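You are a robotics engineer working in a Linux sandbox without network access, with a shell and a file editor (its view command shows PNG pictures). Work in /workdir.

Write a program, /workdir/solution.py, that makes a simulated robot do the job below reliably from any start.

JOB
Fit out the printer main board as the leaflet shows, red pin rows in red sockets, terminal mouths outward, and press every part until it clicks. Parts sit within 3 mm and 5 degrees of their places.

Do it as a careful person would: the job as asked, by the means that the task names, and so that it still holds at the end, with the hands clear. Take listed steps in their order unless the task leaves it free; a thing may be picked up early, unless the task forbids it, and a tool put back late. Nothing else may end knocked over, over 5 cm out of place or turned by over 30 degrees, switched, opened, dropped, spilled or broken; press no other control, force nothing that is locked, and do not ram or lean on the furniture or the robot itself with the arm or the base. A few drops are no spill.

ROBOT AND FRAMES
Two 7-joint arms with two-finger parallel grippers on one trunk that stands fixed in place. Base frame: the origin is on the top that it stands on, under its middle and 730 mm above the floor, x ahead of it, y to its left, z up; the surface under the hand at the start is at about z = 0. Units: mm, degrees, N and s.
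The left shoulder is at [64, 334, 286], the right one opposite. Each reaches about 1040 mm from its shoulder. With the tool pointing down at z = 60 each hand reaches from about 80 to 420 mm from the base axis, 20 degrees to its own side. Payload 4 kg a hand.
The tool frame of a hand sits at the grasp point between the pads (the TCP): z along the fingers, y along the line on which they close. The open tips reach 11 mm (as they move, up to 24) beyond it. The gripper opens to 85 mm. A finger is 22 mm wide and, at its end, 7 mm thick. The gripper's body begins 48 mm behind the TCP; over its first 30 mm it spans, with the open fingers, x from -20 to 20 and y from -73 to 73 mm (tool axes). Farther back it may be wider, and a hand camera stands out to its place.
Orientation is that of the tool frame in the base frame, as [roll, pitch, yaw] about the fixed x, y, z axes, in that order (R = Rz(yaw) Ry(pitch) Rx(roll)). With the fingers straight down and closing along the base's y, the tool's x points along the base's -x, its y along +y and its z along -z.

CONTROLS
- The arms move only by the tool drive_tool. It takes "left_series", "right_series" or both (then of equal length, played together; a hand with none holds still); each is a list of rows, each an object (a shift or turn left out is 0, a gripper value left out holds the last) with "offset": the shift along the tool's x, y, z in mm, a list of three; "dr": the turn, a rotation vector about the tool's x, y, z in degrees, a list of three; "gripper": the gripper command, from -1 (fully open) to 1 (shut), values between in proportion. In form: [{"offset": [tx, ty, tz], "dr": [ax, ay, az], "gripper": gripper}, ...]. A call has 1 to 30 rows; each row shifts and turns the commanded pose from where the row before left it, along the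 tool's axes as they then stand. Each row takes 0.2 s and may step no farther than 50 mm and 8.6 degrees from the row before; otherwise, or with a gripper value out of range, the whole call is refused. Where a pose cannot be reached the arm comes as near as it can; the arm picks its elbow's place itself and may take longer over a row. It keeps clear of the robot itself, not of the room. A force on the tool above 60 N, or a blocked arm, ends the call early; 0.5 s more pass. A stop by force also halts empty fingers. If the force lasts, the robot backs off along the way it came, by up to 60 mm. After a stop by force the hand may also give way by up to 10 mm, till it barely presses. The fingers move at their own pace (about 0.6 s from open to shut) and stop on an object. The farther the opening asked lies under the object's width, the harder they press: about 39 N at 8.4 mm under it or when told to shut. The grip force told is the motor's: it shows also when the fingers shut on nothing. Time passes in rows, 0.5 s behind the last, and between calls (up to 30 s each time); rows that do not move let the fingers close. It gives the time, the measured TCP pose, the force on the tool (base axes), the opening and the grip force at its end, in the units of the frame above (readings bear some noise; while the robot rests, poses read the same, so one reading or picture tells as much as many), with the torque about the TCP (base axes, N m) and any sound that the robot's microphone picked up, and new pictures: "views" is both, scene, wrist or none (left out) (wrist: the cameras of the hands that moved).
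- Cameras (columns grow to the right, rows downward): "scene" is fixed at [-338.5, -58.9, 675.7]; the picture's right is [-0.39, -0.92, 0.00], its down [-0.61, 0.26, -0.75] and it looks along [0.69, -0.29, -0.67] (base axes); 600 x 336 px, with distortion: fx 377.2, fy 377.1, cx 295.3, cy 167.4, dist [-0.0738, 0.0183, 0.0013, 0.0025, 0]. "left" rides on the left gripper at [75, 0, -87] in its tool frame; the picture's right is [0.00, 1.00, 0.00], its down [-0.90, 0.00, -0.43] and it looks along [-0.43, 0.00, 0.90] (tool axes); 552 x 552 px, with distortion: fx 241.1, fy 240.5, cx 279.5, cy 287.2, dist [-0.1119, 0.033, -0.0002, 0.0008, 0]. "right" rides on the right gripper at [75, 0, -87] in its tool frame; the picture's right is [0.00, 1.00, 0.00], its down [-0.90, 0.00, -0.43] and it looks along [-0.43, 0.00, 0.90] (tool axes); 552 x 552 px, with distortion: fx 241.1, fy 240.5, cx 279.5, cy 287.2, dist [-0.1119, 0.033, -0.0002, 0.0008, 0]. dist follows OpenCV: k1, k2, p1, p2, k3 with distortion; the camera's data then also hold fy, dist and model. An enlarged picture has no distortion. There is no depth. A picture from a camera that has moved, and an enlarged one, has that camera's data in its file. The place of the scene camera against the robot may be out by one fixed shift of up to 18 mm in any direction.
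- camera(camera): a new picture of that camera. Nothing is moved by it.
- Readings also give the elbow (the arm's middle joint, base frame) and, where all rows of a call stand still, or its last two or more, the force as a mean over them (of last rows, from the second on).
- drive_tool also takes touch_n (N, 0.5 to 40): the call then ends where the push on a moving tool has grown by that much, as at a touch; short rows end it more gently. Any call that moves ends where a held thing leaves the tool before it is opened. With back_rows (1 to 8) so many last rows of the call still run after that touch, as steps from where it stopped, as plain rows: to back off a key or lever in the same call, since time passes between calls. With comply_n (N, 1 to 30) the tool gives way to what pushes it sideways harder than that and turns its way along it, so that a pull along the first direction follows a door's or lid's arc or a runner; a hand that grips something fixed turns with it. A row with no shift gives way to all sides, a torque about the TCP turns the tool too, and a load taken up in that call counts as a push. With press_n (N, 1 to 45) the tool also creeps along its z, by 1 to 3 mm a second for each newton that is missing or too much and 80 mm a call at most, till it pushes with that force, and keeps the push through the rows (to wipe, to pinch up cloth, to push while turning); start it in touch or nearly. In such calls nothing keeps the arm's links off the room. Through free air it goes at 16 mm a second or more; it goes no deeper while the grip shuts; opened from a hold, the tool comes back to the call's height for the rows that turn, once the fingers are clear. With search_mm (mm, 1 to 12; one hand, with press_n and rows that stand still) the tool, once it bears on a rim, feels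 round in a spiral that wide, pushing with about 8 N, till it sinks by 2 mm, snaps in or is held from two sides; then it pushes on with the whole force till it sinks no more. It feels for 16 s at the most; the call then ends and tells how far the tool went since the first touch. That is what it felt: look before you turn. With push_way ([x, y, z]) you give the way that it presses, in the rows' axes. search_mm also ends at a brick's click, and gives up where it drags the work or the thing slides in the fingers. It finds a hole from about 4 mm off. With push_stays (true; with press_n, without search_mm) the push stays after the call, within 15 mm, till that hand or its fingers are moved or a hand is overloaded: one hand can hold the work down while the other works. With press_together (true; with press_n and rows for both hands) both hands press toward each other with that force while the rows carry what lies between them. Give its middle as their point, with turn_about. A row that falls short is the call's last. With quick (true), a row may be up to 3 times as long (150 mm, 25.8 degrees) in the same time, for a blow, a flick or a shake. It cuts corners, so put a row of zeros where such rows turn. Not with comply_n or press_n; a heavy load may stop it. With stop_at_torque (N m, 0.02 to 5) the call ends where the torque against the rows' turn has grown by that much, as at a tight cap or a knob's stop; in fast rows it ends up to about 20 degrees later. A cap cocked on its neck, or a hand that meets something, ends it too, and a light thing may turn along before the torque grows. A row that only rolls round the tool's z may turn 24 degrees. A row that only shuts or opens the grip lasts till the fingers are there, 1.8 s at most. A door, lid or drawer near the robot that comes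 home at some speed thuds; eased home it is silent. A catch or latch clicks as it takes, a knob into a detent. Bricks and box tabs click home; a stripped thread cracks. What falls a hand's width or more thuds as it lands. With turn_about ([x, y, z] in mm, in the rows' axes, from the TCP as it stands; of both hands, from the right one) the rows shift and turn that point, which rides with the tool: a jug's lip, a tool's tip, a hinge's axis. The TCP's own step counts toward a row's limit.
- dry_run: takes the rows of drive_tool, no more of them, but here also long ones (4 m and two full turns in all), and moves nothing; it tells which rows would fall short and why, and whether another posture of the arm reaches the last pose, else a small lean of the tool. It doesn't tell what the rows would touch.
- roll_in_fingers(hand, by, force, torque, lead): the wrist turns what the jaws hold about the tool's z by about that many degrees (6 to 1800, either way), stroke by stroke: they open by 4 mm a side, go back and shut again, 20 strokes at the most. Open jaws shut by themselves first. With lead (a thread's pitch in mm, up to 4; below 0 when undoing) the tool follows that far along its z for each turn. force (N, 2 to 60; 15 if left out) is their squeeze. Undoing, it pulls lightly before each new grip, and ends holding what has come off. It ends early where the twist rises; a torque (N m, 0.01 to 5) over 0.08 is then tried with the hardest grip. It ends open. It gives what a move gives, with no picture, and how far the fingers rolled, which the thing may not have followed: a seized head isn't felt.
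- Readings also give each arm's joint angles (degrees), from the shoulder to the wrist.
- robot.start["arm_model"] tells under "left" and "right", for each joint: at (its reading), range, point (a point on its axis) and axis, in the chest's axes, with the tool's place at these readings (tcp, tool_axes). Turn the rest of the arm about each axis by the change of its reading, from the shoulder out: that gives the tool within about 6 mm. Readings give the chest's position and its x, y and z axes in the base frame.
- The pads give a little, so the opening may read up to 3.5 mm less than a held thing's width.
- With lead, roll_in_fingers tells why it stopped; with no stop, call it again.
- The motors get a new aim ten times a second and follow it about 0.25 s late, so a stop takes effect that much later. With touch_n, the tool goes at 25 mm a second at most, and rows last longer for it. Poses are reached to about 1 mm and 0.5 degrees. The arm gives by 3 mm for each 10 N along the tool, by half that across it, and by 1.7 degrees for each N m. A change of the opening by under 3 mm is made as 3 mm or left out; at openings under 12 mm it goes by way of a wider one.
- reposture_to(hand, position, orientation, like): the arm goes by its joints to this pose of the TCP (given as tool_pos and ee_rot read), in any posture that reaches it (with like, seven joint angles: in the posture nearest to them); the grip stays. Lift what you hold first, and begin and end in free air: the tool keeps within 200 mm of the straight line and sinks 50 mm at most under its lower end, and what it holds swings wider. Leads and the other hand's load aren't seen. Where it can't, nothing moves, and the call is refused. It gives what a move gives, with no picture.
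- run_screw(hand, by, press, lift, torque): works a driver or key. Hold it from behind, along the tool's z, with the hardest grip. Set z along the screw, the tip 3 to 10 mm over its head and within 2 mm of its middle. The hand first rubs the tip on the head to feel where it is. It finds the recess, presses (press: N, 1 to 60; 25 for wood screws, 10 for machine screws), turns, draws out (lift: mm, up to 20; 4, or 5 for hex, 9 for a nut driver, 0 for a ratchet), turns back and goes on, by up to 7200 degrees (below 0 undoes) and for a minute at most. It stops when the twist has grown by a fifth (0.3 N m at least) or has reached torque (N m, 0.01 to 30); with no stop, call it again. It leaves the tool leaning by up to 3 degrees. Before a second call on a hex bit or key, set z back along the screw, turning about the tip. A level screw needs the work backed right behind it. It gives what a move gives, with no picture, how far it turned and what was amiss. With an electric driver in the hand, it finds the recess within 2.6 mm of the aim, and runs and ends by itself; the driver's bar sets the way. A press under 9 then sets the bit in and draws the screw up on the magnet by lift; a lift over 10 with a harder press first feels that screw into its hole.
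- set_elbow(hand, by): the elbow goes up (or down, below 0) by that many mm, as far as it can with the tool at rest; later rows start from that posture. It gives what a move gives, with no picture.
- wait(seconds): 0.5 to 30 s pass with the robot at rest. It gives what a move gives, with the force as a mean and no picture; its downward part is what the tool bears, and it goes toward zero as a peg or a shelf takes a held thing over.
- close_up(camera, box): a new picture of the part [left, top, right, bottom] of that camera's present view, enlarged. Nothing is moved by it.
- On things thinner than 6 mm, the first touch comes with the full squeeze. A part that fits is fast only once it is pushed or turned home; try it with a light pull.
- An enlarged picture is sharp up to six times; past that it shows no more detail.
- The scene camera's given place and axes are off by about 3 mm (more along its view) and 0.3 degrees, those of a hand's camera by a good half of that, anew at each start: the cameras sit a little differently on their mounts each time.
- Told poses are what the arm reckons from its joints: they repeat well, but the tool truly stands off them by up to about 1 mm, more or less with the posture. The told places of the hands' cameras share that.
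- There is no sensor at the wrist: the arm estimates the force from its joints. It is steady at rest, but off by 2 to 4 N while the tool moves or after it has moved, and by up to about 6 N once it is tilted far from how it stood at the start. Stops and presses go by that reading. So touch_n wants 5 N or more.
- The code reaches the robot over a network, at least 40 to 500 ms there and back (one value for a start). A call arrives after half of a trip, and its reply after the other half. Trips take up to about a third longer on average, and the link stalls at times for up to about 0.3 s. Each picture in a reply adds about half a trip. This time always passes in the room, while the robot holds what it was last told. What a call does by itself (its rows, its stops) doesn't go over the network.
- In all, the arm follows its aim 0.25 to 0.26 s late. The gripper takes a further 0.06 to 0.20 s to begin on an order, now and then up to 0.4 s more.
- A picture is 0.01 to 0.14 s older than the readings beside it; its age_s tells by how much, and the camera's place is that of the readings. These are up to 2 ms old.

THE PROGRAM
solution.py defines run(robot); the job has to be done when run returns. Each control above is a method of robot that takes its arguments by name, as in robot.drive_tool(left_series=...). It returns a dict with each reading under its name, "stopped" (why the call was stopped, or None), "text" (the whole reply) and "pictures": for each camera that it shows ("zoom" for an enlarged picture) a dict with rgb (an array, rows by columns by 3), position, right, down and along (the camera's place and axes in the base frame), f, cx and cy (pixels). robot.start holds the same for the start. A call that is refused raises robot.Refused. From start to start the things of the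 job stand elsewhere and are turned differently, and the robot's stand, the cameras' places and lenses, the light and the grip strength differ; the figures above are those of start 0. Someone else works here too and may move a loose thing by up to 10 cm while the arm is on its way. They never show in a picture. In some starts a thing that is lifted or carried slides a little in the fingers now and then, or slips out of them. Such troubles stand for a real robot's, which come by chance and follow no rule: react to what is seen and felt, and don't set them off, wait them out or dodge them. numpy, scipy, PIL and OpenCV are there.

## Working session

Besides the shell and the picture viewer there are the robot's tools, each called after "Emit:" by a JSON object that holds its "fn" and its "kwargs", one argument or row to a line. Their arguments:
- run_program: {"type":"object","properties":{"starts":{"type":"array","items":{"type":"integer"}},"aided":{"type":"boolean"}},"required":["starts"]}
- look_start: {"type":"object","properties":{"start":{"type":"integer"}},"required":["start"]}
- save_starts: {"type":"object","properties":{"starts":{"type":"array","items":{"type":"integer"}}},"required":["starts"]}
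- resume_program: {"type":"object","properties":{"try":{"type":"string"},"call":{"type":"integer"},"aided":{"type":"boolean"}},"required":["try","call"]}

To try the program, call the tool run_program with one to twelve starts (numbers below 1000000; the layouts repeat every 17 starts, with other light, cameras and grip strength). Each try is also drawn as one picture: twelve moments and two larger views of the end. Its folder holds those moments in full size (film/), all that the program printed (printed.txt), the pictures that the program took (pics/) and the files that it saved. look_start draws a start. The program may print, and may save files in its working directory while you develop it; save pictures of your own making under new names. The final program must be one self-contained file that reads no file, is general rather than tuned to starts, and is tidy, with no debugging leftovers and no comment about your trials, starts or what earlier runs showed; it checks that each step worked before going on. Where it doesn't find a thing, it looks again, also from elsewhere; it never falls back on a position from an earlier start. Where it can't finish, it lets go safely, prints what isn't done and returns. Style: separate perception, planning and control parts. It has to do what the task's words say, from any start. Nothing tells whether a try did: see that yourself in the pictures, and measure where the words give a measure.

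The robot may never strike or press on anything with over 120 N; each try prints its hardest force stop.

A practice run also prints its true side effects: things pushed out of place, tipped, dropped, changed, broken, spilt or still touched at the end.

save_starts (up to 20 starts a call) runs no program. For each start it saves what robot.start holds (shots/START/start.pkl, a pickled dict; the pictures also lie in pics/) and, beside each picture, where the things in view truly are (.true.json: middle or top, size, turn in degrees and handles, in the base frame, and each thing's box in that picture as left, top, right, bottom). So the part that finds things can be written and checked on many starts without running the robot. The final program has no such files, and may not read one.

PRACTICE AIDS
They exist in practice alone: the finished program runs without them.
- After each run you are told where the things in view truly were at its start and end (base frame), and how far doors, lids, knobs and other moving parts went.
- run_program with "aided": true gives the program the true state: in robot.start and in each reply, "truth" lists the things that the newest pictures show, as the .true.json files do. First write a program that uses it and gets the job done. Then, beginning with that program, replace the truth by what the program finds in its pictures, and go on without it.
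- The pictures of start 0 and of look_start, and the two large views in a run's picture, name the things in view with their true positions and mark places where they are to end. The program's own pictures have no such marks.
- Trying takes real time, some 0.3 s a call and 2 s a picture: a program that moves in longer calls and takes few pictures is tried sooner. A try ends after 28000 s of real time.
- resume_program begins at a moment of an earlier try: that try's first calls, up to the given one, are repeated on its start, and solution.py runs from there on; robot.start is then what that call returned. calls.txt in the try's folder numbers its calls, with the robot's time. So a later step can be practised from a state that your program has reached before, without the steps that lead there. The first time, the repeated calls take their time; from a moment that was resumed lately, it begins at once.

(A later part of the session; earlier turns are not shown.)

```bash
cd /workdir; cat src/60_arm.py src/65_crew.py src/70_scout.py
```

```text
# ======================================================================
# Control: one arm
# ======================================================================

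GUARD = 9.0             # newtons that end a move which should touch nothing
TOUCH = 6.0             # newtons that tell a touch


class Setback(Exception):
    """A step did not go as planned; some things may have gone astray in it."""

    def __init__(self, message, *astray):
        super().__init__(message)
        self.astray = astray


class Arm:
    """Moves one hand and keeps track of what it was told."""

    def __init__(self, link, name):
        self.link, self.name = link, name
        start = link.robot.start
        self.reach = Reach(Kinematics(start["arm_model"][name], np.array(start["chest position"])))
        self.lens = start["pictures"][name]
        self.mount_error = np.eye(4)
        self.offsets = [np.zeros(3)]            # of the tool as its pictures tell it, from the tool as it reads
        self.aim = self.pose
        self.stop = None                        # the stop at which the hand is down among things
        self.held = None                        # the part in the fingers
        self.grasp = self.hold = None           # its pose in the tool frame: as it was taken, and as it was last seen

    def body(self):
        """The hand with what it holds, in the tool frame."""
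        boxes = hand_boxes(self.opening)
        return boxes + self.held.kind.solid.at(self.hold) if self.held else boxes

    def read(self, key):
        return self.link.readings[f"{self.name}_{key}"]

    @property
    def pose(self):
        R = Rotation.from_euler("xyz", self.read("ee_rot"), degrees=True).as_matrix()
        return frame(R, self.read("tool_pos") + self.offset)

    @property
    def offset(self):
        return np.mean(self.offsets[-8:], axis=0)

    @property
    def posture(self):
        return np.radians(self.read("joint angles"))

    @property
    def opening(self):
        return float(self.read("finger_gap"))

    @property
    def force(self):
        return np.array(self.read("contact_force"), float)

    def drive(self, rows, **options):
        return self.link.call("drive_tool", **{f"{self.name}_series": rows}, **options)["stopped"]

    def slide(self, T, step=20.0, **options):
        """Take the tool straight to a pose; gives the reason if it was stopped on the way."""
        count = int(np.ceil(max(distance_between(self.aim, T) / step, angle_between(self.aim, T) / 6, 1)))
        poses = [blend(self.aim, T, i / count) for i in range(count + 1)]
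        changes = [inverse(a) @ b for a, b in zip(poses, poses[1:])]
        rows = [{"offset": D[:3, 3].tolist(), "dr": Rotation.from_matrix(D[:3, :3]).as_rotvec(degrees=True).tolist()}
                for D in changes]
        for first in range(0, count, 30):
            stopped = self.drive(rows[first:first + 30], **options)
            if stopped:
                line = (T - self.aim)[:3, 3]
                on_line = blend(self.aim, T, np.clip((self.pose - self.aim)[:3, 3] @ line / max(line @ line, 1), 0, 1))
                self.aim = on_line if "touch_n" in options and distance_between(on_line, self.pose) < 3 else self.pose
                return stopped
        self.aim = T
        return None

    def approach(self, stop, tool, short=0.0):
        """From a stop's posture, go down to a tool pose near the stop's own, or short of it; tells whether all was free."""
        self.stop = stop
        heights = (stop.height, short) if short < stop.height else (short,)
        return not any(self.slide(moved(tool, height * stop.way), 4, touch_n=GUARD) for height in heights)

    def withdraw(self):
        """If the hand is down at a stop, take it straight back up; tells whether it got there in one go."""
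        stop, self.stop = self.stop, None
        if stop is None:
            return True
        above = moved(self.aim, max(stop.height + (stop.tool - self.aim)[:3, 3] @ stop.way, 0) * stop.way)
        if self.slide(above, 8):
            self.slide(above, 8)
            return False
        return True

    def push(self, way, limit, room):
        """Push along a way until something snaps in, the force reaches a limit or the room is used up; then ease off."""
        start, snaps = self.pose, self.link.snaps
        for _ in range(20):
            force = -self.force @ way
            if self.link.snaps > snaps or force > limit or (self.pose - start)[:3, 3] @ way > room:
                break
            if self.slide(moved(self.aim, np.clip((limit + 3 - force) / 3, 1.5, 6) * way), 2):
                break
        self.slide(moved(self.aim, ((self.pose - self.aim)[:3, 3] @ way) * way), 3)

    def swing(self, q):
        """Go to a posture by the joints."""
        T = self.reach.kin.forward(q)[2][0]
        orientation = Rotation.from_matrix(T[:3, :3]).as_euler("xyz", degrees=True)
        try:
            reply = self.link.call("reposture_to", hand=self.name, position=(T[:3, 3] - self.offset).tolist(),
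                                   orientation=orientation.tolist(), like=np.degrees(q).tolist())
        except self.link.robot.Refused as refusal:
            raise Setback(f"the {self.name} arm refused a move: {refusal}")
        self.aim = T
        if reply["stopped"] or distance_between(self.pose, T) > 5:
            self.aim = self.pose
            raise Setback(f"the {self.name} arm stopped on its way: {reply['stopped']}")

    def set_opening(self, opening):
        self.drive([{"gripper": float(np.clip(1 - 2 * opening / FULL_OPENING, -1, 1))}])

    def look(self, point, radius):
        """An enlarged picture of what lies within a radius of a point."""
        lens = self.lens
        p = apply(inverse(self.pose @ CAMERA_MOUNT @ self.mount_error), point)
        if p[2] < 20:
            raise Setback("the place is behind the camera")
        span = p[:2] / p[2] + np.array([[-1, -1], [1, 1], [-1, 1], [1, -1]]) * radius / p[2]
        r2 = np.minimum(np.sum(span ** 2, axis=1, keepdims=True), 2.5)
        pixels = span * (1 + lens["dist"][0] * r2 + lens["dist"][1] * r2 ** 2) * lens["f"] + (lens["cx"], lens["cy"])
        size = lens["rgb"].shape[0]
        half = np.clip(np.ptp(pixels, axis=0).max() / 2, size / 12, size / 2)
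        middle = np.clip((pixels.min(axis=0) + pixels.max(axis=0)) / 2, half, size - half)
        box = np.round(np.concatenate([middle - half, middle + half])).astype(int).tolist()
        picture = self.link.call("close_up", camera=self.name, box=box)["pictures"]["zoom"]
        view = View(picture["rgb"], picture["f"], picture["cx"], picture["cy"],
                    camera_pose(picture), self.mount_error, self.opening)
        before = self.offset
        self.offsets.append(view.tool[:3, 3] - self.read("tool_pos"))
        self.aim = moved(self.aim, self.offset - before)
        return view


class Link:
    """The connection to the robot, with its newest readings and a count of the snaps that it has heard."""

    def __init__(self, robot):
        self.robot = robot
        self.readings = dict(robot.start)
        self.snaps = 0

    def call(self, control, **arguments):
        reply = getattr(self.robot, control)(**arguments)
        self.readings.update(reply)
        heard = " ".join(line for line in reply["text"].splitlines() if line.startswith("heard"))
        self.snaps += heard.count("snap") + heard.count("click")
        return reply


# ======================================================================
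# Control: the two arms together
# ======================================================================

class Crew:
    """One arm works at a time, while the other one waits out of the way."""

    def __init__(self, robot, world):
        self.link, self.world = Link(robot), world
        self.arms = {name: Arm(self.link, name) for name in HANDS}
        self.parked = {name: arm.reach.postures(PARKED[name], world.room)[0][0] for name, arm in self.arms.items()}

    def other(self, arm):
        return self.arms[HANDS[1 - HANDS.index(arm.name)]]

    def obstacles(self, arm, *without):
        """What an arm has to keep clear of once the other one is parked."""
        other = self.other(arm)
        return self.world.obstacles(*without) + other.reach.body(self.parked[other.name])

    def is_parked(self, arm):
        return np.abs(arm.posture - self.parked[arm.name]).max() < np.radians(8)

    def park(self, arm):
        if not self.is_parked(arm):
            self.move(arm, self.parked[arm.name])

    def rise(self, arm):
        """From its start, take a hand over the leaflet, away from the wall and up above the things on the bench."""
        x, y, z = arm.aim[:3, 3]
        share = 190 / max(BENCH[:3, 1] @ (x, y, 0), 190)
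        for place in ((x, y, max(z, LEAFLET_CLEAR_AT)), (x * share, y * share, max(z, SURVEY_HEIGHT))):
            if np.linalg.norm(place - arm.aim[:3, 3]) > 1:
                arm.slide(frame(arm.aim[:3, :3], place), 30)

    def move(self, arm, posture):
        other = self.other(arm)
        obstacles = self.world.obstacles(arm.held) + self.world.unexplored + other.reach.body(other.posture)
        way = arm.reach.path(arm.posture, posture, obstacles, arm.body())
        if way is None:
            ends = arm.posture, self.parked[arm.name], posture
            legs = [arm.reach.path(a, b, obstacles, arm.body()) for a, b in zip(ends, ends[1:])]
            if not all(legs):
                raise Setback(f"no free way for the {arm.name} arm")
            way = legs[0] + legs[1]
        for q in way:
            arm.swing(q)

    def travel(self, arm, posture):
        self.park(self.other(arm))
        self.move(arm, posture)

    def picture(self, arm, place, radius):
        """A picture of a place from where an arm stands."""
        view, other = arm.look(place, radius), self.other(arm)
        view.arms = view.fingers + arm.reach.limbs(arm.posture) + other.reach.body(other.posture)
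        return view

    def look(self, place, radius, distance, earlier=(), arms=None, slant=25):
        """A picture of a place from a viewpoint that adds to the earlier ones."""
        options = []
        for arm in arms or self.arms.values():
            found = viewpoints(arm.reach, arm.posture, place, min(radius / 3, 12), distance,
                               self.obstacles(arm), self.world.unexplored, arm.body(), earlier, slant)
            options += [(cost + 2 * (not self.is_parked(self.other(arm))), arm, q) for cost, q in found[:3]]
        for _, arm, posture in sorted(options, key=lambda option: option[0]):
            try:
                self.travel(arm, posture)
            except Setback:
                continue
            return self.picture(arm, place, radius)
        raise Setback("no viewpoint on the place")




# ======================================================================
# Control: looking for things
# ======================================================================

class Scout:
    """Takes the cameras round and keeps the world up to date."""

    def __init__(self, crew):
        self.crew, self.world = crew, crew.world
        self.astray = []            # things that are not where they were last seen
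        self.rounds = 0             # how often the whole bench has been looked over

    def from_station(self, hand, station, targets, radius):
        arm = self.crew.arms[hand]
        aside = np.array([(0, 0), (30, -35), (-30, -20)][self.rounds % 3])
        T = frame(pointing_down(225), on_bench(*(station + aside), SURVEY_HEIGHT + 10))
        postures, _ = arm.reach.postures(T, self.crew.obstacles(arm) + self.world.unexplored, arm.posture)
        if not len(postures):
            raise Setback("no posture for a view from above")
        self.crew.travel(arm, postures[0])
        return [self.crew.picture(arm, on_bench(*target), radius) for target in targets]

    def overview(self):
        """Pictures of the whole bench from above, in which the leaflet and the work board are found."""
        views = self.from_station("right", (540, -10), [(540, -40, 10), (330, -40, 10)], 220)
        pair = [self.from_station("left", station, [(380, 220, 100)], 290)[0] for station in ((360, 100), (250, 70))]
        views += self.from_station("left", (190, -10), [(150, -40, 10), (380, -40, 10)], 220)
        self.rounds += 1
        if not self.world.the(WORK_BOARD):
            leaflet, agreement = find_leaflet(pair)
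            work_board, share = find_work_board(views)
            if agreement < 0.3 or share < 0.2:
                raise Setback("the leaflet or the work board does not show")
            self.world.leaflet = leaflet_boxes(leaflet)
            self.world.things += [Thing(WORK_BOARD, work_board)] + [Thing(STAND, work_board @ shift(*at)) for at in STAND_PLACES]
        return views

    def leads(self, views, colour, closely=False):
        """Patches of a colour that nothing known accounts for; those on top of the large things count only if asked."""
        things = (self.world.lookalikes([colour, GREEN] if colour == LIME else [colour]) if closely
                  else self.world.solids(self.world.the(WORK_BOARD)))
        return [lead for view in views for lead in find_leads(view, cell_boxes() + self.world.leaflet + things.grown(3), colour)]

    def calibrate(self, arm, place):
        """Find the main board near a place, and from it how the arm's camera sits on its mount."""
        views, arm.mount_error = [], np.eye(4)
        for distance, slant in ((220, 25), (260, 35), (190, 40), (220, 10), (200, 30), (240, 20)):
            views.append(self.crew.look(place, 95, distance, views, [arm], slant))
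            if len(views) >= 4:
                error, fit = calibrate(views, recognise(BOARD, views, place).pose)
                if fit.support > 0.33:
                    arm.mount_error = error
                    self.world.put(self.world.the(BOARD) or Thing(BOARD, fit.pose), self.world.settled(BOARD, fit.pose))
                    return
        raise Setback("the main board is not where it seemed to be")

    def begin(self):
        """Get to know the bench and both cameras, and find the parts."""
        views = self.overview()
        place = densest_place(self.leads(views, RED))
        if place is None:
            raise Setback("the main board does not show")
        self.world.unexplored = Boxes.spanning([(-900, 900, -900, 900, 0, 75)])
        self.calibrate(self.crew.arms["left"], place)
        self.world.unexplored = Boxes.spanning([(-900, 900, -900, 900, 0, LOOSE_THINGS_TOP)])
        self.calibrate(self.crew.arms["right"], self.world.the(BOARD).middle - 10 * Z)
        self.follow_leads(views)

    def examine(self, place, kinds, closely=False):
        """Look at a place from several sides, and note the part of one of these kinds that is there, if any."""
        views, large = [], BRIDGE in kinds
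        others = (self.world.lookalikes([mark for kind in kinds for mark in kind.marks]) if closely
                  else self.world.solids(self.world.the(WORK_BOARD)))
        while len(views) < 4:
            try:
                views.append(self.crew.look(place, 105 if large else 38, 220 if large else 165, views))
            except Setback:
                break
            if len(views) < 2:
                continue
            best = max((recognise(kind, views, place, others) for kind in kinds), key=lambda sighting: sighting.merit)
            if best.credible and (len(views) == 4 or best.clear and (best.sure or len(views) == 3)):
                self.world.put(Thing(best.kind, best.pose), self.world.settled(best.kind, best.pose))
                return True
            if best.match < 0.45 or best.support < 0.07 * len(views):
                break
            place = apply(best.pose, best.kind.shape.middle)
        return False

    def follow_leads(self, views, closely=False):
        """Examine what shows in some views until no part is missing."""
        def kinds_for(lead):
            return [kind for kind in CUES[lead.colour]
                    if kind in self.world.missing() and (kind is BRIDGE) == (lead.colour == ORANGE and lead.area > 900)]

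        in_vain = []
        while self.world.missing() and len(in_vain) < 12:
            tries = {colour: sum(old.colour == colour for old in in_vain) for colour in CUES if self.world.missing() & set(CUES[colour])}
            leads = (lead for colour in sorted(tries, key=tries.get)
                     for lead in sorted(self.leads(views, colour, closely), key=lambda lead: -lead.strength)
                     if kinds_for(lead) and all(old.colour != colour or np.linalg.norm(old.place - lead.place) > 12 for old in in_vain))
            lead = next(leads, None)
            if lead is None:
                return
            if not self.examine(lead.place, kinds_for(lead), closely):
                in_vain.append(lead)

    def find_part(self, part):
        """Look for a part around the place where it went astray."""
        place = np.append(part.middle[:2], min(part.middle[2], 30))
        views = []
        for distance in (270, 320):
            views.append(self.crew.look(place, distance * 0.6, distance, views, slant=10))
            self.follow_leads(views[-1:], True)
            if part.kind not in self.world.missing():
                return
        self.examine(place, [part.kind], True)

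    def find_carrier(self, carrier):
        """Find the main board, or the bridge on it, anew."""
        views = []
        for distance in (230, 270, 210):
            views.append(self.crew.look(carrier.middle, 130, distance, views))
        seen = recognise(carrier.kind, views, carrier.middle)
        if not seen.as_expected:
            raise Setback(f"the {carrier.kind.name} does not show", carrier)
        board = self.world.the(BOARD)
        pose = min((seen.pose @ frame(R) for R in carrier.kind.alike), key=lambda T: angle_between(T, carrier.pose))
        self.world.put(board, pose @ inverse(carrier.pose) @ board.pose)

    def note_astray(self, things):
        for thing in dict.fromkeys(things):
            if thing in self.world.loose():
                self.world.things.remove(thing)
            self.astray.append(thing)

    def provide(self, kind):
        """Find again what has gone astray, and see that a loose part of a kind is known."""
        while self.astray:
            thing = self.astray.pop(0)
            if thing not in self.world.things:
                self.find_part(thing)
            elif thing.kind is not STAND:
                self.find_carrier(thing)
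        if not self.world.loose(kind):
            self.follow_leads(self.overview(), True)
        if not self.world.loose(kind):
            raise Setback(f"no {kind.name} shows")
```

```bash
cd /workdir; cat src/80_handler.py src/90_job.py
```

```text
# ======================================================================
# Control: handling one part
# ======================================================================

PUSH_IN_GRIP, PUSH_WITH_TIPS = 38.0, 50.0
LINED_UP = 1.15         # a part's lower corners may be so far beside their places as it is pushed in
NUDGES = ((0, 0), (0, 0), (0.8, 0), (-0.8, 0))      # across the seat, for one try after another


class Handler:
    """Carries out transfers, and checks each of their steps."""

    def __init__(self, crew):
        self.crew, self.world = crew, crew.world

    def carry_out(self, transfer):
        arm = transfer.arm
        self.come_to(transfer)
        try:
            self.take(transfer)
            for q in transfer.way:
                arm.swing(q)
            if transfer.seat:
                self.insert(transfer)
            else:
                self.set_down(transfer)
        except Setback as setback:
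            arm.withdraw()
            if arm.held:
                self.put_back(transfer)
            raise Setback(str(setback), *setback.astray, transfer.part)

    def sight(self, thing, T, view, axes, sway):
        others = self.world.solids(thing, self.world.the(WORK_BOARD))
        others = others[others.distances(apply(T, thing.kind.shape.middle))[0] < thing.kind.shape.radius + 60]
        return track(thing.kind, T, view, axes, sway, others)

    def confirm(self, thing, view):
        """Refresh the pose of a thing that lies still."""
        seen = self.sight(thing, thing.pose, view, np.eye(3), (2, 2, 0.3, 0.05) if thing.kind is STAND else (2, 2, 0.6, 1))
        if not seen.as_expected:
            raise Setback(f"the {thing.kind.name} is not where it was", thing)
        self.world.put(thing, seen.pose)

    def look_at(self, arm, thing):
        self.confirm(thing, self.crew.picture(arm, thing.middle, thing.kind.shape.radius + 14))

    def measure_hold(self, arm, view):
        """Refresh the pose in which the fingers hold their part."""
        seen = self.sight(arm.held, view.tool @ arm.grasp, view, view.tool[:3, [2, 0, 1]], (0.8, 1.5, 0.5, 1))
        if not seen.as_expected:
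            raise Setback(f"the {arm.held.kind.name} is not in the fingers as it should be")
        arm.hold, arm.held.pose = inverse(view.tool) @ seen.pose, seen.pose
        if distance_between(arm.hold, arm.grasp) > 3 or angle_between(arm.hold, arm.grasp) > 8:
            arm.grasp = arm.hold

    def check_room(self, transfer, tool):
        """The hand has to fit in at the put also if the part has slid in the fingers."""
        if transfer.grip.hand(False).at(tool).clearances(self.world.obstacles(transfer.part)).min() < -1.2:
            raise Setback(f"the {transfer.part.kind.name} has slid too far in the fingers")

    def come_to(self, transfer):
        """Bring the hand above the part, opened just enough, and see that the part is still there."""
        arm, opening = transfer.arm, transfer.grip.opening
        if arm.opening > opening + 3:
            arm.set_opening(opening)
        self.crew.travel(arm, transfer.pick.posture)
        if abs(arm.opening - opening) > 1:
            arm.set_opening(opening)
        self.look_at(arm, transfer.part)

    def take(self, transfer):
        arm, part, grip = transfer.arm, transfer.part, transfer.grip
        tool = part.pose @ grip.tool
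        arm.approach(transfer.pick, tool)
        if distance_between(arm.pose, tool) > 3:
            raise Setback(f"something is in the way to the {part.kind.name}")
        arm.set_opening(0)
        if not (grip.width - 4.5 if grip.square else 1.5) < arm.opening < grip.width + 2.5:
            arm.set_opening(grip.opening)
            raise Setback(f"the fingers did not close on the {part.kind.name}")
        arm.held, arm.grasp = part, grip.squeezed(inverse(arm.pose) @ part.pose, part.kind.shape.middle)
        arm.hold = arm.grasp
        if not arm.withdraw():
            raise Setback(f"the {part.kind.name} did not come up with the fingers")

    def let_go(self, arm):
        arm.held.pose, arm.held = arm.pose @ arm.hold, None
        arm.set_opening(arm.opening + 2 * SIDE_GAP + 1)
        arm.withdraw()

    def lower(self, arm, stop, tool):
        """Bring the held part down toward a tool pose until it bears on something, and leave it there."""
        if arm.approach(stop, tool, 5):
            arm.slide(moved(arm.aim, -13 * Z), 1, touch_n=TOUCH)
        self.let_go(arm)

    def put_back(self, transfer):
        """After a setback, leave the part where it was taken from, unless the fingers have lost it."""
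        arm = transfer.arm
        arm.set_opening(0)
        if arm.opening > 1.5:
            with contextlib.suppress(Setback):
                self.crew.move(arm, transfer.pick.posture)
                self.lower(arm, transfer.pick, transfer.pick.tool)
        if arm.held:
            self.leave(arm)

    def leave(self, arm):
        """Leave whatever the fingers hold on what lies below them."""
        arm.set_opening(0)
        if arm.opening > 1.5:
            depth = arm.body().at(arm.aim).corners()[:, 2].min()
            arm.stop = Stop(moved(arm.aim, -depth * Z), Z, depth, arm.posture, 0)
            arm.slide(moved(arm.aim, -(depth + 8) * Z), 3, touch_n=TOUCH)
        self.let_go(arm)

    def set_down(self, transfer):
        arm, part, tool = transfer.arm, transfer.part, transfer.put.tool
        if transfer.grip.square:
            self.measure_hold(arm, self.crew.picture(arm, apply(arm.pose @ arm.hold, part.kind.shape.middle), part.kind.shape.radius + 12))
            tool = transfer.goal @ inverse(arm.hold)
            self.check_room(transfer, tool)
        self.lower(arm, transfer.put, tool)
        part.pose = self.world.settled(part.kind, laid_flat(part.kind, part.pose))
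        self.look_at(arm, part)

    def picture_at_seat(self, arm, place, part, carrier):
        return self.crew.picture(arm, place, max(part.kind.shape.radius + 20, min(carrier.kind.shape.radius, 55)))

    def gauge(self, transfer, place):
        """See the held part and its carrier in one picture; gives the part's pose in the frame of its seat."""
        arm, part, carrier = transfer.arm, transfer.part, transfer.carrier
        part.pose = arm.pose @ arm.hold
        view = self.picture_at_seat(arm, (part.middle + apply(carrier.pose, place[:3, 3])) / 2, part, carrier)
        self.measure_hold(arm, view)
        self.confirm(carrier, view)
        return inverse(carrier.pose @ place) @ part.pose

    def enter(self, transfer, place):
        """Bring the held part down into the mouth of its seat; gives how far it is still above home."""
        arm, seat, carrier = transfer.arm, transfer.seat, transfer.carrier
        for nudge in NUDGES:
            self.gauge(transfer, place)
            tool = carrier.pose @ place @ shift(*nudge) @ inverse(arm.hold)
            self.check_room(transfer, tool)
            if arm.approach(transfer.put, tool, seat.depth + 12):
                arm.slide(moved(tool, -7 * transfer.put.way), 1, touch_n=TOUCH)
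            aside, height = misplacement(seat.kind, self.gauge(transfer, place))
            if aside < LINED_UP and height < seat.depth + 1:
                return height
            arm.withdraw()
        raise Setback(f"the {seat.kind.name} does not go into its seat")

    def insert(self, transfer):
        """Put the held part into its seat and push it home: in the grip first, then if need be with the finger tips."""
        arm, part, seat, carrier, link = transfer.arm, transfer.part, transfer.seat, transfer.carrier, self.crew.link
        place, snaps = inverse(carrier.pose) @ transfer.goal, link.snaps
        height = self.enter(transfer, place)
        if link.snaps == snaps:
            arm.push(-transfer.put.way, PUSH_IN_GRIP if seat.snaps else TOUCH, height + 3)
        self.let_go(arm)
        aside, height = self.inspect(arm, part, carrier, place)
        for point in part.kind.press_points:
            if link.snaps < snaps + seat.snaps and aside < 2 and height < seat.depth:
                aside, height = self.inspect(self.press(part, point, height), part, carrier, place)
        if seat.snaps:
            self.world.note_if_home(seat, 2 if link.snaps > snaps else 0.5)
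        if not (part.seat or self.world.stand_of(part)):
            raise Setback(f"the {part.kind.name} is not home in its seat")

    def inspect(self, arm, part, carrier, place):
        """How far a part that stands free in its seat is beside its place, and how far above home."""
        view = self.picture_at_seat(arm, part.middle, part, carrier)
        self.confirm(carrier, view)
        seen = self.sight(part, part.pose, view, carrier.pose[:3, [2, 0, 1]], (2, 1, 1, 2))
        if not seen.as_expected:
            raise Setback(f"the {part.kind.name} did not stay in its seat")
        part.pose = seen.pose
        return misplacement(part.kind, inverse(carrier.pose @ place) @ part.pose)

    def press(self, part, point, height):
        """Press a part home with the tips of the shut fingers; gives the arm that did."""
        found = Planner(self.crew, None).press_stop(part, point)
        if not found:
            raise Setback(f"no room to press the {part.kind.name}")
        arm, stop = found
        self.crew.travel(arm, stop.posture)
        arm.set_opening(0)
        before = part.pose
        self.look_at(arm, part)
        tool = part.pose @ inverse(before) @ stop.tool
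        if arm.approach(stop, tool, 5):
            arm.slide(moved(tool, -8 * stop.way), 1, touch_n=TOUCH)
            arm.push(-stop.way, PUSH_WITH_TIPS, height + 3)
        arm.withdraw()
        return arm


# ======================================================================
# Control: the job
# ======================================================================

MOST_TRANSFERS, MOST_SETBACKS = 16, 8       # for one seat


class Fitter:
    """Goes through the leaflet's steps, and makes up for setbacks."""

    def __init__(self, robot):
        self.world = World()
        self.crew = Crew(robot, self.world)
        self.scout, self.handler = Scout(self.crew), Handler(self.crew)

    def is_filled(self, seat):
        return any(thing.seat is seat for thing in self.world.things)

    def fill(self, seat):
        """Bring a part into a seat, by as many transfers as that takes."""
        failures, setbacks, snaps = [], 0, self.crew.link.snaps
        for _ in range(MOST_TRANSFERS):
            transfer = None
            try:
                self.scout.provide(seat.kind)
                if self.crew.link.snaps > snaps:
                    self.world.note_if_home(seat, 2)
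                if self.is_filled(seat):
                    return
                transfer = Planner(self.crew, seat, failures).next_transfer()
                if not transfer:
                    raise Setback(f"there is no way to take the {seat.kind.name}", *self.world.loose(seat.kind))
                self.handler.carry_out(transfer)
            except Setback as setback:
                print(f"Setback: {setback}.")
                self.scout.note_astray(setback.astray)
                failures, setbacks = failures + [transfer] * bool(transfer), setbacks + 1
            if self.is_filled(seat) or setbacks == MOST_SETBACKS:
                return

    def survey(self):
        for arm in self.crew.arms.values():
            self.crew.rise(arm)
        for _ in range(3):
            try:
                self.scout.begin()
                return True
            except Setback as setback:
                print(f"Setback: {setback}.")
        return False

    def fit_out(self):
        """Fill the seats in the leaflet's order, as far as that can be done."""
        for seat in STEPS if self.survey() else ():
            self.fill(seat)
            if not self.is_filled(seat):
                return

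    def finish(self):
        """Let go of anything that is still held, take the hands away and say what isn't done."""
        for arm in self.crew.arms.values():
            if arm.held:
                self.handler.leave(arm)
            with contextlib.suppress(Setback):
                self.crew.park(arm)
        left_out = [seat.kind.name for seat in STEPS if not self.is_filled(seat)]
        print(f"Not fitted: {', '.join(left_out)}." if left_out else "All parts are fitted.")


def run(robot):
    fitter = Fitter(robot)
    try:
        fitter.fit_out()
    finally:
        fitter.finish()
```

```bash
cd /workdir; cat src/30_world.py src/40_kin.py src/45_motion.py src/47_sight.py
```

```text
# ======================================================================
# Perception: what is known of the bench
# ======================================================================

LOOSE_THINGS_TOP = 36.0


class Thing:
    """A thing of a known kind at a known pose."""

    def __init__(self, kind, pose):
        self.kind, self.pose = kind, pose
        self.seat = None            # the seat that it has been put into

    @property
    def middle(self):
        return apply(self.pose, self.kind.shape.middle)

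    @property
    def solid(self):
        return self.kind.solid.at(self.pose)


class World:
    """The things found so far, and the room that is kept clear of for want of a closer look."""

    def __init__(self):
        self.room = cell_boxes() + Boxes.spanning([(-2000, 2000, -2000, 2000, -50, 0)])
        self.unexplored = Boxes.spanning([(-900, 900, -900, 900, 0, 100), (220, 900, -900, 900, 0, SURVEY_HEIGHT - 50)])
        self.leaflet = Boxes()
        self.things = []

    def all(self, kind):
        return [thing for thing in self.things if thing.kind is kind]

    def the(self, kind):
        return next(iter(self.all(kind)), None)

    def loose(self, *kinds):
        """The parts that are still to be fitted, or those of some kinds."""
        return [thing for thing in self.things if thing.kind in (kinds or KIT) and not thing.seat]

    @contextlib.contextmanager
    def supposing(self, part, pose):
        """For planning ahead: as if a part lay elsewhere."""
        real, part.pose = part.pose, pose
        yield
        part.pose = real

    def stand_of(self, part):
        """The stand that a part stands in, if any."""
        return next((stand for stand in self.all(STAND) if distance_between(stand.pose, part.pose) < 4 and part.pose[2, 2] > 0.9), None)

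    def note_if_home(self, seat, highest):
        """Count a loose part as fitted if it is at its place in a seat, and no higher above it than given."""
        for part, pose in itertools.product(self.loose(seat.kind), seat.poses):
            home = self.the(seat.carrier).pose @ pose
            aside, height = misplacement(seat.kind, inverse(home) @ part.pose)
            if aside < 2.5 and -2.5 < height < highest:
                part.pose, part.seat = home, seat

    def missing(self):
        return {kind for kind in KIT if len(self.all(kind)) < KIT.count(kind)}

    def put(self, thing, pose):
        """Note where a thing is; what is seated on it goes along."""
        for rider in self.things:
            if rider.seat and rider.seat.carrier is thing.kind:
                self.put(rider, pose @ inverse(thing.pose) @ rider.pose)
        thing.pose = pose
        if thing not in self.things:
            self.things.append(thing)

    def solids(self, *without):
        return sum((thing.solid for thing in self.things if thing not in without), Boxes())

    def lookalikes(self, colours):
        """The known things, but of the large ones, on which a part may have fallen, only the pieces of some colours."""
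        large = [thing for thing in self.things if thing.kind in (BOARD, BRIDGE)]
        return sum((thing.kind.shape.boxes[np.isin(thing.kind.shape.colours, colours)].at(thing.pose) for thing in large),
                   self.solids(self.the(WORK_BOARD), *large))

    def obstacles(self, *without):
        """All that is solid, with a margin for what is not known exactly."""
        return sum((thing.solid.grown((1.5, 1.5, 0) if thing.kind is WORK_BOARD else 0.8)
                    for thing in self.things if thing not in without), self.room + self.leaflet)

    def level_under(self, points):
        """The height of the bench, or of the work board on it, under each point."""
        local = apply(inverse(self.the(WORK_BOARD).pose), points)
        return WORK_BOARD_SIZE[2] * np.all(np.abs(local[..., :2]) < np.array(WORK_BOARD_SIZE[:2]) / 2, axis=-1)

    def settled(self, kind, T):
        """A seen pose, laid exactly on one of the kind's sides and on a level of the bench if it nearly is."""
        flat = laid_flat(kind, T)
        if np.radians(angle_between(flat, T)) * kind.shape.radius > 1.6:
            return T
        lowest = kind.shape.boxes.at(flat).corners()[:, 2].min()
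        level = min((0, WORK_BOARD_SIZE[2]), key=lambda z: abs(z - lowest))
        return moved(flat, (level - lowest) * Z) if abs(level - lowest) < 3 else flat


def misplacement(kind, T):
    """For a part at the pose T in its seat's frame: how far its lower corners are beside their places, and its height."""
    corners = np.array(list(itertools.product((-1, 1), (-1, 1), [0]))) * kind.shape.high
    return np.linalg.norm((apply(T, corners) - corners)[:, :2], axis=1).max(), T[2, 3]


def laid_flat(kind, T):
    """A pose, tipped about the thing's middle onto the nearest of its sides."""
    middle = apply(T, kind.shape.middle)
    up = max((T[:3, :3] @ rest for rest in kind.rests), key=lambda way: way[2])
    return shift(*middle) @ frame(aligning(up, Z)) @ shift(*-middle) @ T
# ======================================================================
# Planning: kinematics
# ======================================================================

class Kinematics:
    """Closed-form kinematics of one arm, built from the robot's own description of it."""

    def __init__(self, model, chest):
        points = np.array(model["point"] + [model["tcp"]], float)
        axes = unit(model["axis"])
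        tool = np.array(model["tool_axes"], float).T
        for i, reading in enumerate(model["at"]):
            R = turn(axes[i], -reading)
            points[i + 1:] = (points[i + 1:] - points[i]) @ R.T + points[i]
            axes[i + 1:] = axes[i + 1:] @ R.T
            tool = R @ tool
        self.sign = np.round(axes.sum(axis=1))
        self.limits = np.radians(model["range"])
        self.shoulder = np.array([points[0, 0], points[0, 1], points[1, 2]]) + chest
        self.upper = points[3, 2] - points[1, 2]
        self.fore = points[5, 2] - points[3, 2]
        self.hand = points[7, 2] - points[5, 2]
        self.side_upper = points[2, 1] - points[0, 1]
        self.side_fore = points[6, 1] - points[2, 1]
        self.mount = np.round(tool)

    def forward(self, q):
        """Elbow, wrist and tool pose for a stack of postures (radians)."""
        a = np.atleast_2d(q) * self.sign
        R = turns(2, a[:, 0]) @ turns(1, a[:, 1])
        elbow = self.shoulder + R @ np.array([0, self.side_upper, self.upper])
        R = R @ turns(2, a[:, 2]) @ turns(1, a[:, 3])
        wrist = elbow + R @ np.array([0, self.side_fore, self.fore])
        R = R @ turns(2, a[:, 4]) @ turns(1, a[:, 5]) @ turns(2, a[:, 6]) @ self.mount
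        T = np.tile(np.eye(4), (len(a), 1, 1))
        T[:, :3, :3], T[:, :3, 3] = R, wrist + R[:, :, 2] * self.hand
        return elbow, wrist, T

    def backward(self, T, twists):
        """For each of a stack of tool poses, the postures that reach it with these twists of the upper arm, or NaN."""
        T = np.reshape(T, (-1, 1, 4, 4))
        x, y, z = np.moveaxis(T[..., :3, 3] - T[..., :3, 2] * self.hand - self.shoulder, -1, 0)
        a3 = np.tile(np.repeat(np.asarray(twists, float) * self.sign[2], 4), (len(T), 1))
        back = np.tile([1, 1, -1, -1], len(twists))
        flip = np.tile([1, -1, 1, -1], len(twists))
        c3, s3 = np.cos(a3), np.sin(a3)
        d1, d2, L1, L2 = self.side_upper, self.side_fore, self.upper, self.fore
        A, B = 2 * L1 * L2, 2 * d1 * L2 * s3
        C = x ** 2 + y ** 2 + z ** 2 - L1 ** 2 - L2 ** 2 - d1 ** 2 - d2 ** 2 - 2 * d1 * d2 * c3
        with np.errstate(invalid="ignore"):
            a4 = np.arctan2(B, A) + np.arccos(C / np.hypot(A, B))
            wx = L2 * np.sin(a4) * c3 - d2 * s3
            wy = L2 * np.sin(a4) * s3 + d2 * c3 + d1
            wz = L1 + L2 * np.cos(a4)
            out = back * np.sqrt(x ** 2 + y ** 2 - wy ** 2)
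        a2 = np.arctan2(out, z) - np.arctan2(wx, wz)
        a1 = np.arctan2(y, x) - np.arctan2(wy, out)
        R = turns(2, a1) @ turns(1, a2) @ turns(2, a3) @ turns(1, a4)
        M = R.swapaxes(-1, -2) @ (T[..., :3, :3] @ self.mount.T)
        a6 = flip * np.arccos(np.clip(M[..., 2, 2], -1, 1))
        a5 = np.arctan2(flip * M[..., 1, 2], flip * M[..., 0, 2])
        a7 = np.arctan2(flip * M[..., 2, 1], -flip * M[..., 2, 0])
        return (np.stack([a1, a2, a3, a4, a5, a6, a7], axis=-1) * self.sign + np.pi) % (2 * np.pi) - np.pi

    def margin(self, q):
        """Least room to a joint's stop, in degrees."""
        room = np.minimum(q - self.limits[:, 0], self.limits[:, 1] - q)
        return np.degrees(np.nan_to_num(room, nan=-1.0).min(axis=-1))


# ======================================================================
# Planning: collision-free postures and paths
# ======================================================================

TWISTS = np.radians(np.arange(-160, 161, 10.0))
TRAVEL_MARGIN = 8.0
# ways to try: their height, into how many pieces they are cut, and how many detours may be tried
LOW_WAYS = (0, 1, 0), (90, 4, 0), (120, 4, 0), (120, 8, 40), (180, 6, 60)
ALL_WAYS = LOW_WAYS + ((340, 4, 100), (500, 2, 150))


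def joint_travel(qa, qb):
    """A cost for going from one posture to another."""
    change = np.abs(qa - qb)
    return change.max(axis=-1) / 3 + change[..., :6].sum(axis=-1) / 5


class Reach:
    """Which postures of one arm are free, and paths between them."""

    def __init__(self, kinematics):
        self.kin = kinematics
        x, y, z = kinematics.shoulder
        self.base = Boxes.column(x, y, 53, 0, z - 110) + Boxes.column(x, y, 66, z - 110, z + 55)
        self.random = np.random.default_rng(0)

    def links(self, q):
        """Balls along the upper arm and the forearm, their radii, and the tool poses."""
        elbow, wrist, T = self.kin.forward(q)
        up, fore = np.array([0.2, 0.4, 0.6, 0.8, 1.0]), np.array([0.25, 0.5, 0.75, 1.0])
        shoulder = self.kin.shoulder
        balls = np.concatenate([shoulder + up[:, None] * (elbow - shoulder)[:, None],
                                elbow[:, None] + fore[:, None] * (wrist - elbow)[:, None]], axis=1)
        return balls, np.array([62, 58, 58, 62, 72, 60, 52, 50, 60.0]), T

    def limbs(self, q):
        """Boxes around the arm without its hand, at one posture."""
        (elbow,), (wrist,), _ = self.kin.forward(q)
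        return sum((Boxes((a + b) / 2, aligning(Z, b - a), (75, 75, np.linalg.norm(b - a) / 2 + 70))
                    for a, b in ((self.kin.shoulder, elbow), (elbow, wrist))), self.base)

    def body(self, q):
        """The whole arm at one posture, as an obstacle for the other one."""
        return self.limbs(q) + hand_boxes(FULL_OPENING).at(self.kin.forward(q)[2]).grown(20)

    def slack(self, q, obstacles):
        """How much more room than they need the links have from the obstacles, and the hand from its own arm."""
        balls, radii, T = self.links(q)
        room = obstacles.distances(balls).min(axis=1).reshape(len(q), -1) - radii
        own = self.base.distances(balls[:, 6:]).min(axis=1).reshape(len(q), -1) - radii[6:]
        hand = HAND_BALLS[:, :3] @ T[:, :3, :3].transpose(0, 2, 1) + T[:, None, :3, 3]
        fold = (np.linalg.norm(hand[:, :, None] - balls[:, None, :4], axis=3)
                - HAND_BALLS[:, 3, None] - radii[:4]).min(axis=(1, 2))
        return np.minimum(np.minimum(room.min(axis=1), own.min(axis=1)) - TRAVEL_MARGIN, fold - 5)

    def strain(self, q):
        """How awkward postures are: near a stop or a stretched wrist, or with the elbow swung out."""
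        elbow, wrist, _ = self.kin.forward(q)
        line = unit(wrist - self.kin.shoulder)
        out = elbow - self.kin.shoulder
        out = unit(out - line * np.sum(out * line, axis=1, keepdims=True))
        up = unit(Z - line * line[:, 2:])
        swing = np.degrees(np.arccos(np.clip(np.sum(out * up, axis=1), -1, 1)))
        d = np.degrees(np.abs(q))
        return ((swing / 35) ** 2 + (np.maximum(25 - self.kin.margin(q), 0) / 14) ** 2
                + (np.maximum(25 - d[:, 5], 0) / 9) ** 2 + (np.maximum(30 - d[:, 3], 0) / 10) ** 2
                + (np.maximum(d[:, 2] - 90, 0) / 70) ** 2)

    def solutions(self, T, twists):
        """For each of a stack of tool poses, some postures and their strains, which are endless if they are of no use."""
        q = self.kin.backward(T, twists)
        usable = (self.kin.margin(q) > 4) & (np.abs(q[..., 5]) > np.radians(10)) & (q[..., 3] > np.radians(16))
        strains = np.full(usable.shape, np.inf)
        strains[usable] = self.strain(q[usable])
        return q, np.where(strains < 7, strains, np.inf)

    def least_strains(self, T):
        """Roughly, the least strain with which each of a stack of tool poses is reached."""
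        return self.solutions(T, TWISTS[4:-4:3])[1].min(axis=1)

    def postures(self, T, obstacles, near=None):
        """Free postures for a tool pose and their costs, the best first."""
        q, cost = self.solutions(T, TWISTS)
        q, cost = q[np.isfinite(cost)], cost[np.isfinite(cost)]
        if len(q):
            free = self.slack(q, obstacles) > 0
            q, cost = q[free], cost[free]
        if near is not None:
            cost = cost + joint_travel(q, near)
        order = np.argsort(cost)
        return q[order], cost[order]

    def follow(self, q, T):
        """The posture that a short straight move from q to the pose T ends in, or None."""
        found = self.kin.backward(T, q[2] + np.radians([0, -4, 4, -8, 8]))[0]
        found = found[(self.kin.margin(found) > 3) & (found[:, 3] > np.radians(10))]
        if not len(found):
            return None
        best = found[np.argmin(np.abs(found - q).sum(axis=1))]
        return best if np.abs(best - q).max() < np.radians(45) else None

    def swing_clear(self, qa, qb, obstacles, hand, ceiling):
        """Whether the arm may go from one posture to another straight by its joints, its tool under a ceiling."""
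        count = int(np.degrees(np.abs(qb - qa).max()) / 2) + 2
        q = qa + np.linspace(0, 1, count)[1:, None] * (qb - qa)
        T = self.kin.forward(np.vstack([qa, q]))[2]
        p = T[:, :3, 3]
        chord = unit(p[-1] - p[0])
        along = np.clip((p - p[0]) @ chord, 0, np.linalg.norm(p[-1] - p[0]))
        if (np.linalg.norm(p - p[0] - along[:, None] * chord, axis=1).max() > 120 or p[:, 2].max() > ceiling
                or p[:, 2].min() < min(p[0, 2], p[-1, 2]) - 25 or T[:, 2, 2].max() > 0.1):
            return False
        solid = obstacles + self.base
        first = hand.at(T[0]).clearances(solid, TRAVEL_MARGIN + 1).min()
        needed = np.minimum(TRAVEL_MARGIN, first - 0.5 + np.linalg.norm(p[1:] - p[0], axis=1) * 0.1)
        least_slack = min(0, self.slack(qa[None], obstacles)[0] - 0.5)
        for some in (slice(None, None, 4), slice(None)):
            room = hand.at(T[1:][some]).clearances(solid, TRAVEL_MARGIN + 1).reshape(-1, len(hand)).min(axis=1)
            if (room < needed[some]).any() or self.slack(q[some], obstacles).min() < least_slack:
                return False
        return True

    def carried(self, q, place):
        """The posture q with its tool brought to a place by the shoulder and the elbow alone."""
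        steps = np.eye(7)[[0, 1, 3]] * 0.01
        for _ in range(6):
            p = self.kin.forward(np.vstack([q, q + steps]))[2][:, :3, 3]
            q = q + np.clip(np.linalg.lstsq((p[1:] - p[0]).T, place - p[0], rcond=0.02)[0], -30, 30) @ steps
            q = np.clip(q, self.kin.limits[:, 0] + 0.08, self.kin.limits[:, 1] - 0.08)
        return q

    def via(self, qa, qb, share, height, obstacles, stray=0.0):
        """A free posture a share of the way from qa to qb, with the tool at a height on the straight line, or None.

        It may stray from that at random.
        """
        q = qa + share * (qb - qa) + self.random.normal(0, 0.5 * stray, 7)
        Ta, Tb, T = self.kin.forward(np.array([qa, qb, q]))[2]
        line = Ta + share * (Tb - Ta)
        place = (*(line[:2, 3] + self.random.normal(0, 120 * stray, 2)), max(line[2, 3], height))
        axis = line[:3, 2] - self.random.uniform(0, 2 * stray) * Z
        found = np.vstack([self.carried(q, place), self.postures(frame(aligning(T[:3, 2], axis) @ T[:3, :3], place), obstacles)[0]])
        slack = self.slack(found, obstacles)
        costs = joint_travel(found, q) + np.maximum(15 - slack, 0) / 25 + 0.25 * (np.arange(len(found)) == 0)
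        costs[(slack < 0) | (np.abs(found[:, 5]) < np.radians(7))] = np.inf
        return found[costs.argmin()] if np.isfinite(costs.min()) else None

    def path(self, qa, qb, obstacles, hand, ways=ALL_WAYS):
        """Postures to pass on the way from qa to qb, as low as may be; None if there is no way."""
        def clear(a, b):
            return self.swing_clear(a, b, obstacles, hand, top + 50)

        ends = self.kin.forward(np.array([qa, qb]))[2][:, 2, 3]
        for height, pieces, tries in ways:
            top = max(height, *ends)
            vias = [self.via(qa, qb, share, height, obstacles) for share in np.linspace(0, 1, pieces + 1) if height]
            way = [qa, *(q for q in vias if q is not None), qb]
            if not all(map(clear, way, way[1:])):
                strays = (self.via(qa, qb, self.random.uniform(), self.random.uniform(max(height - 200, 90), top + 20),
                                   obstacles, self.random.uniform(0.1, 1)) for _ in range(tries))
                way = tries and way_through(qa, qb, itertools.chain(vias, strays), clear)
            if way:
                return shortened(way, clear)
        return None


def way_through(qa, qb, postures, clear):
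    """Grow a tree of clear moves from each end toward one posture after another, until the two meet."""
    trees = [[[qa]], [[qb]]]
    for goal in (q for q in postures if q is not None):
        arrived = []
        for tree, free in zip(trees, (clear, lambda a, b: clear(b, a))):
            nearest = sorted(tree, key=lambda branch: np.linalg.norm(branch[-1] - goal))[:3]
            branch = next((branch for branch in nearest if free(branch[-1], goal)), None)
            if branch:
                tree.append(branch + [goal])
                arrived.append(tree[-1])
        if len(arrived) == 2:
            return arrived[0] + arrived[1][-2::-1]
    return None


def shortened(way, clear):
    """A way without its first posture, and without those that can be passed by."""
    kept, i = [], 0
    while i < len(way) - 1:
        i = next((j for j in range(len(way) - 1, i + 1, -1) if clear(way[i], way[j])), i + 1)
        kept.append(way[i])
    return kept
# ======================================================================
# Planning: where to look from
# ======================================================================

# the tool's lean, and the angle from the tool's axis at which the place is seen
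STANCES = ((0, 0), (0, 15), (0, 30), (0, -14), (-15, 30), (20, -12), (-25, 20), (25, 25), (-35, 5), (40, 25))


def camera_toward(place, yaw, lean, angle, distance):
    """The tool pose whose camera sees a place from a distance."""
    R = pointing_down(yaw, lean)
    return frame(R, place - R @ (CAMERA_MOUNT[:3, 3] + distance * turn(Y, -angle) @ Z))


def in_sight(eye, place, spread, obstacles):
    """The share of a patch around a place that the obstacles leave visible."""
    across = aligning(Z, eye - place)[:, :2].T * spread
    targets = place + np.vstack([np.zeros(3), across, -across])
    sight = targets - eye
    return np.mean(obstacles.entries(eye, unit(sight)).min(axis=1) > np.linalg.norm(sight, axis=1) - spread - 4)


def viewpoints(reach, now, place, spread, distance, obstacles, unexplored, hand, earlier=(), slant=25):
    """Postures that look at a place with their costs, the best first; earlier views are to be complemented."""
    solid, found = obstacles + reach.base, []
    for (lean, angle), yaw in itertools.product(STANCES, range(15, 360, 30)):
        for farther in (0, 50, 120):
            T = camera_toward(place, yaw, lean, angle, distance + farther)
            if hand.at(T).clearances(solid + unexplored, 15).min() > 12:
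                break
        else:
            continue
        eye = apply(T, CAMERA_MOUNT[:3, 3])
        way = unit(eye - place)
        cost = farther / 40 + ((np.degrees(np.arccos(way[2])) - slant) / 20) ** 2
        cost += 12 * (1 - in_sight(eye, place, spread, solid))
        for view in earlier:
            parallax = np.degrees(np.arccos(np.clip(way @ unit(view.eye - place), -1, 1)))
            cost += (max(50 - parallax, 0) / 12) ** 2
        found.append((cost, T))
    options = []
    for cost, T in sorted(found, key=lambda option: option[0]):
        if options and cost > min(option[0] for option in options) + 1:
            break
        postures, costs = reach.postures(T, obstacles + unexplored, now)
        if len(postures):
            options.append((cost + costs[0], postures[0]))
    return sorted(options, key=lambda option: option[0])
```

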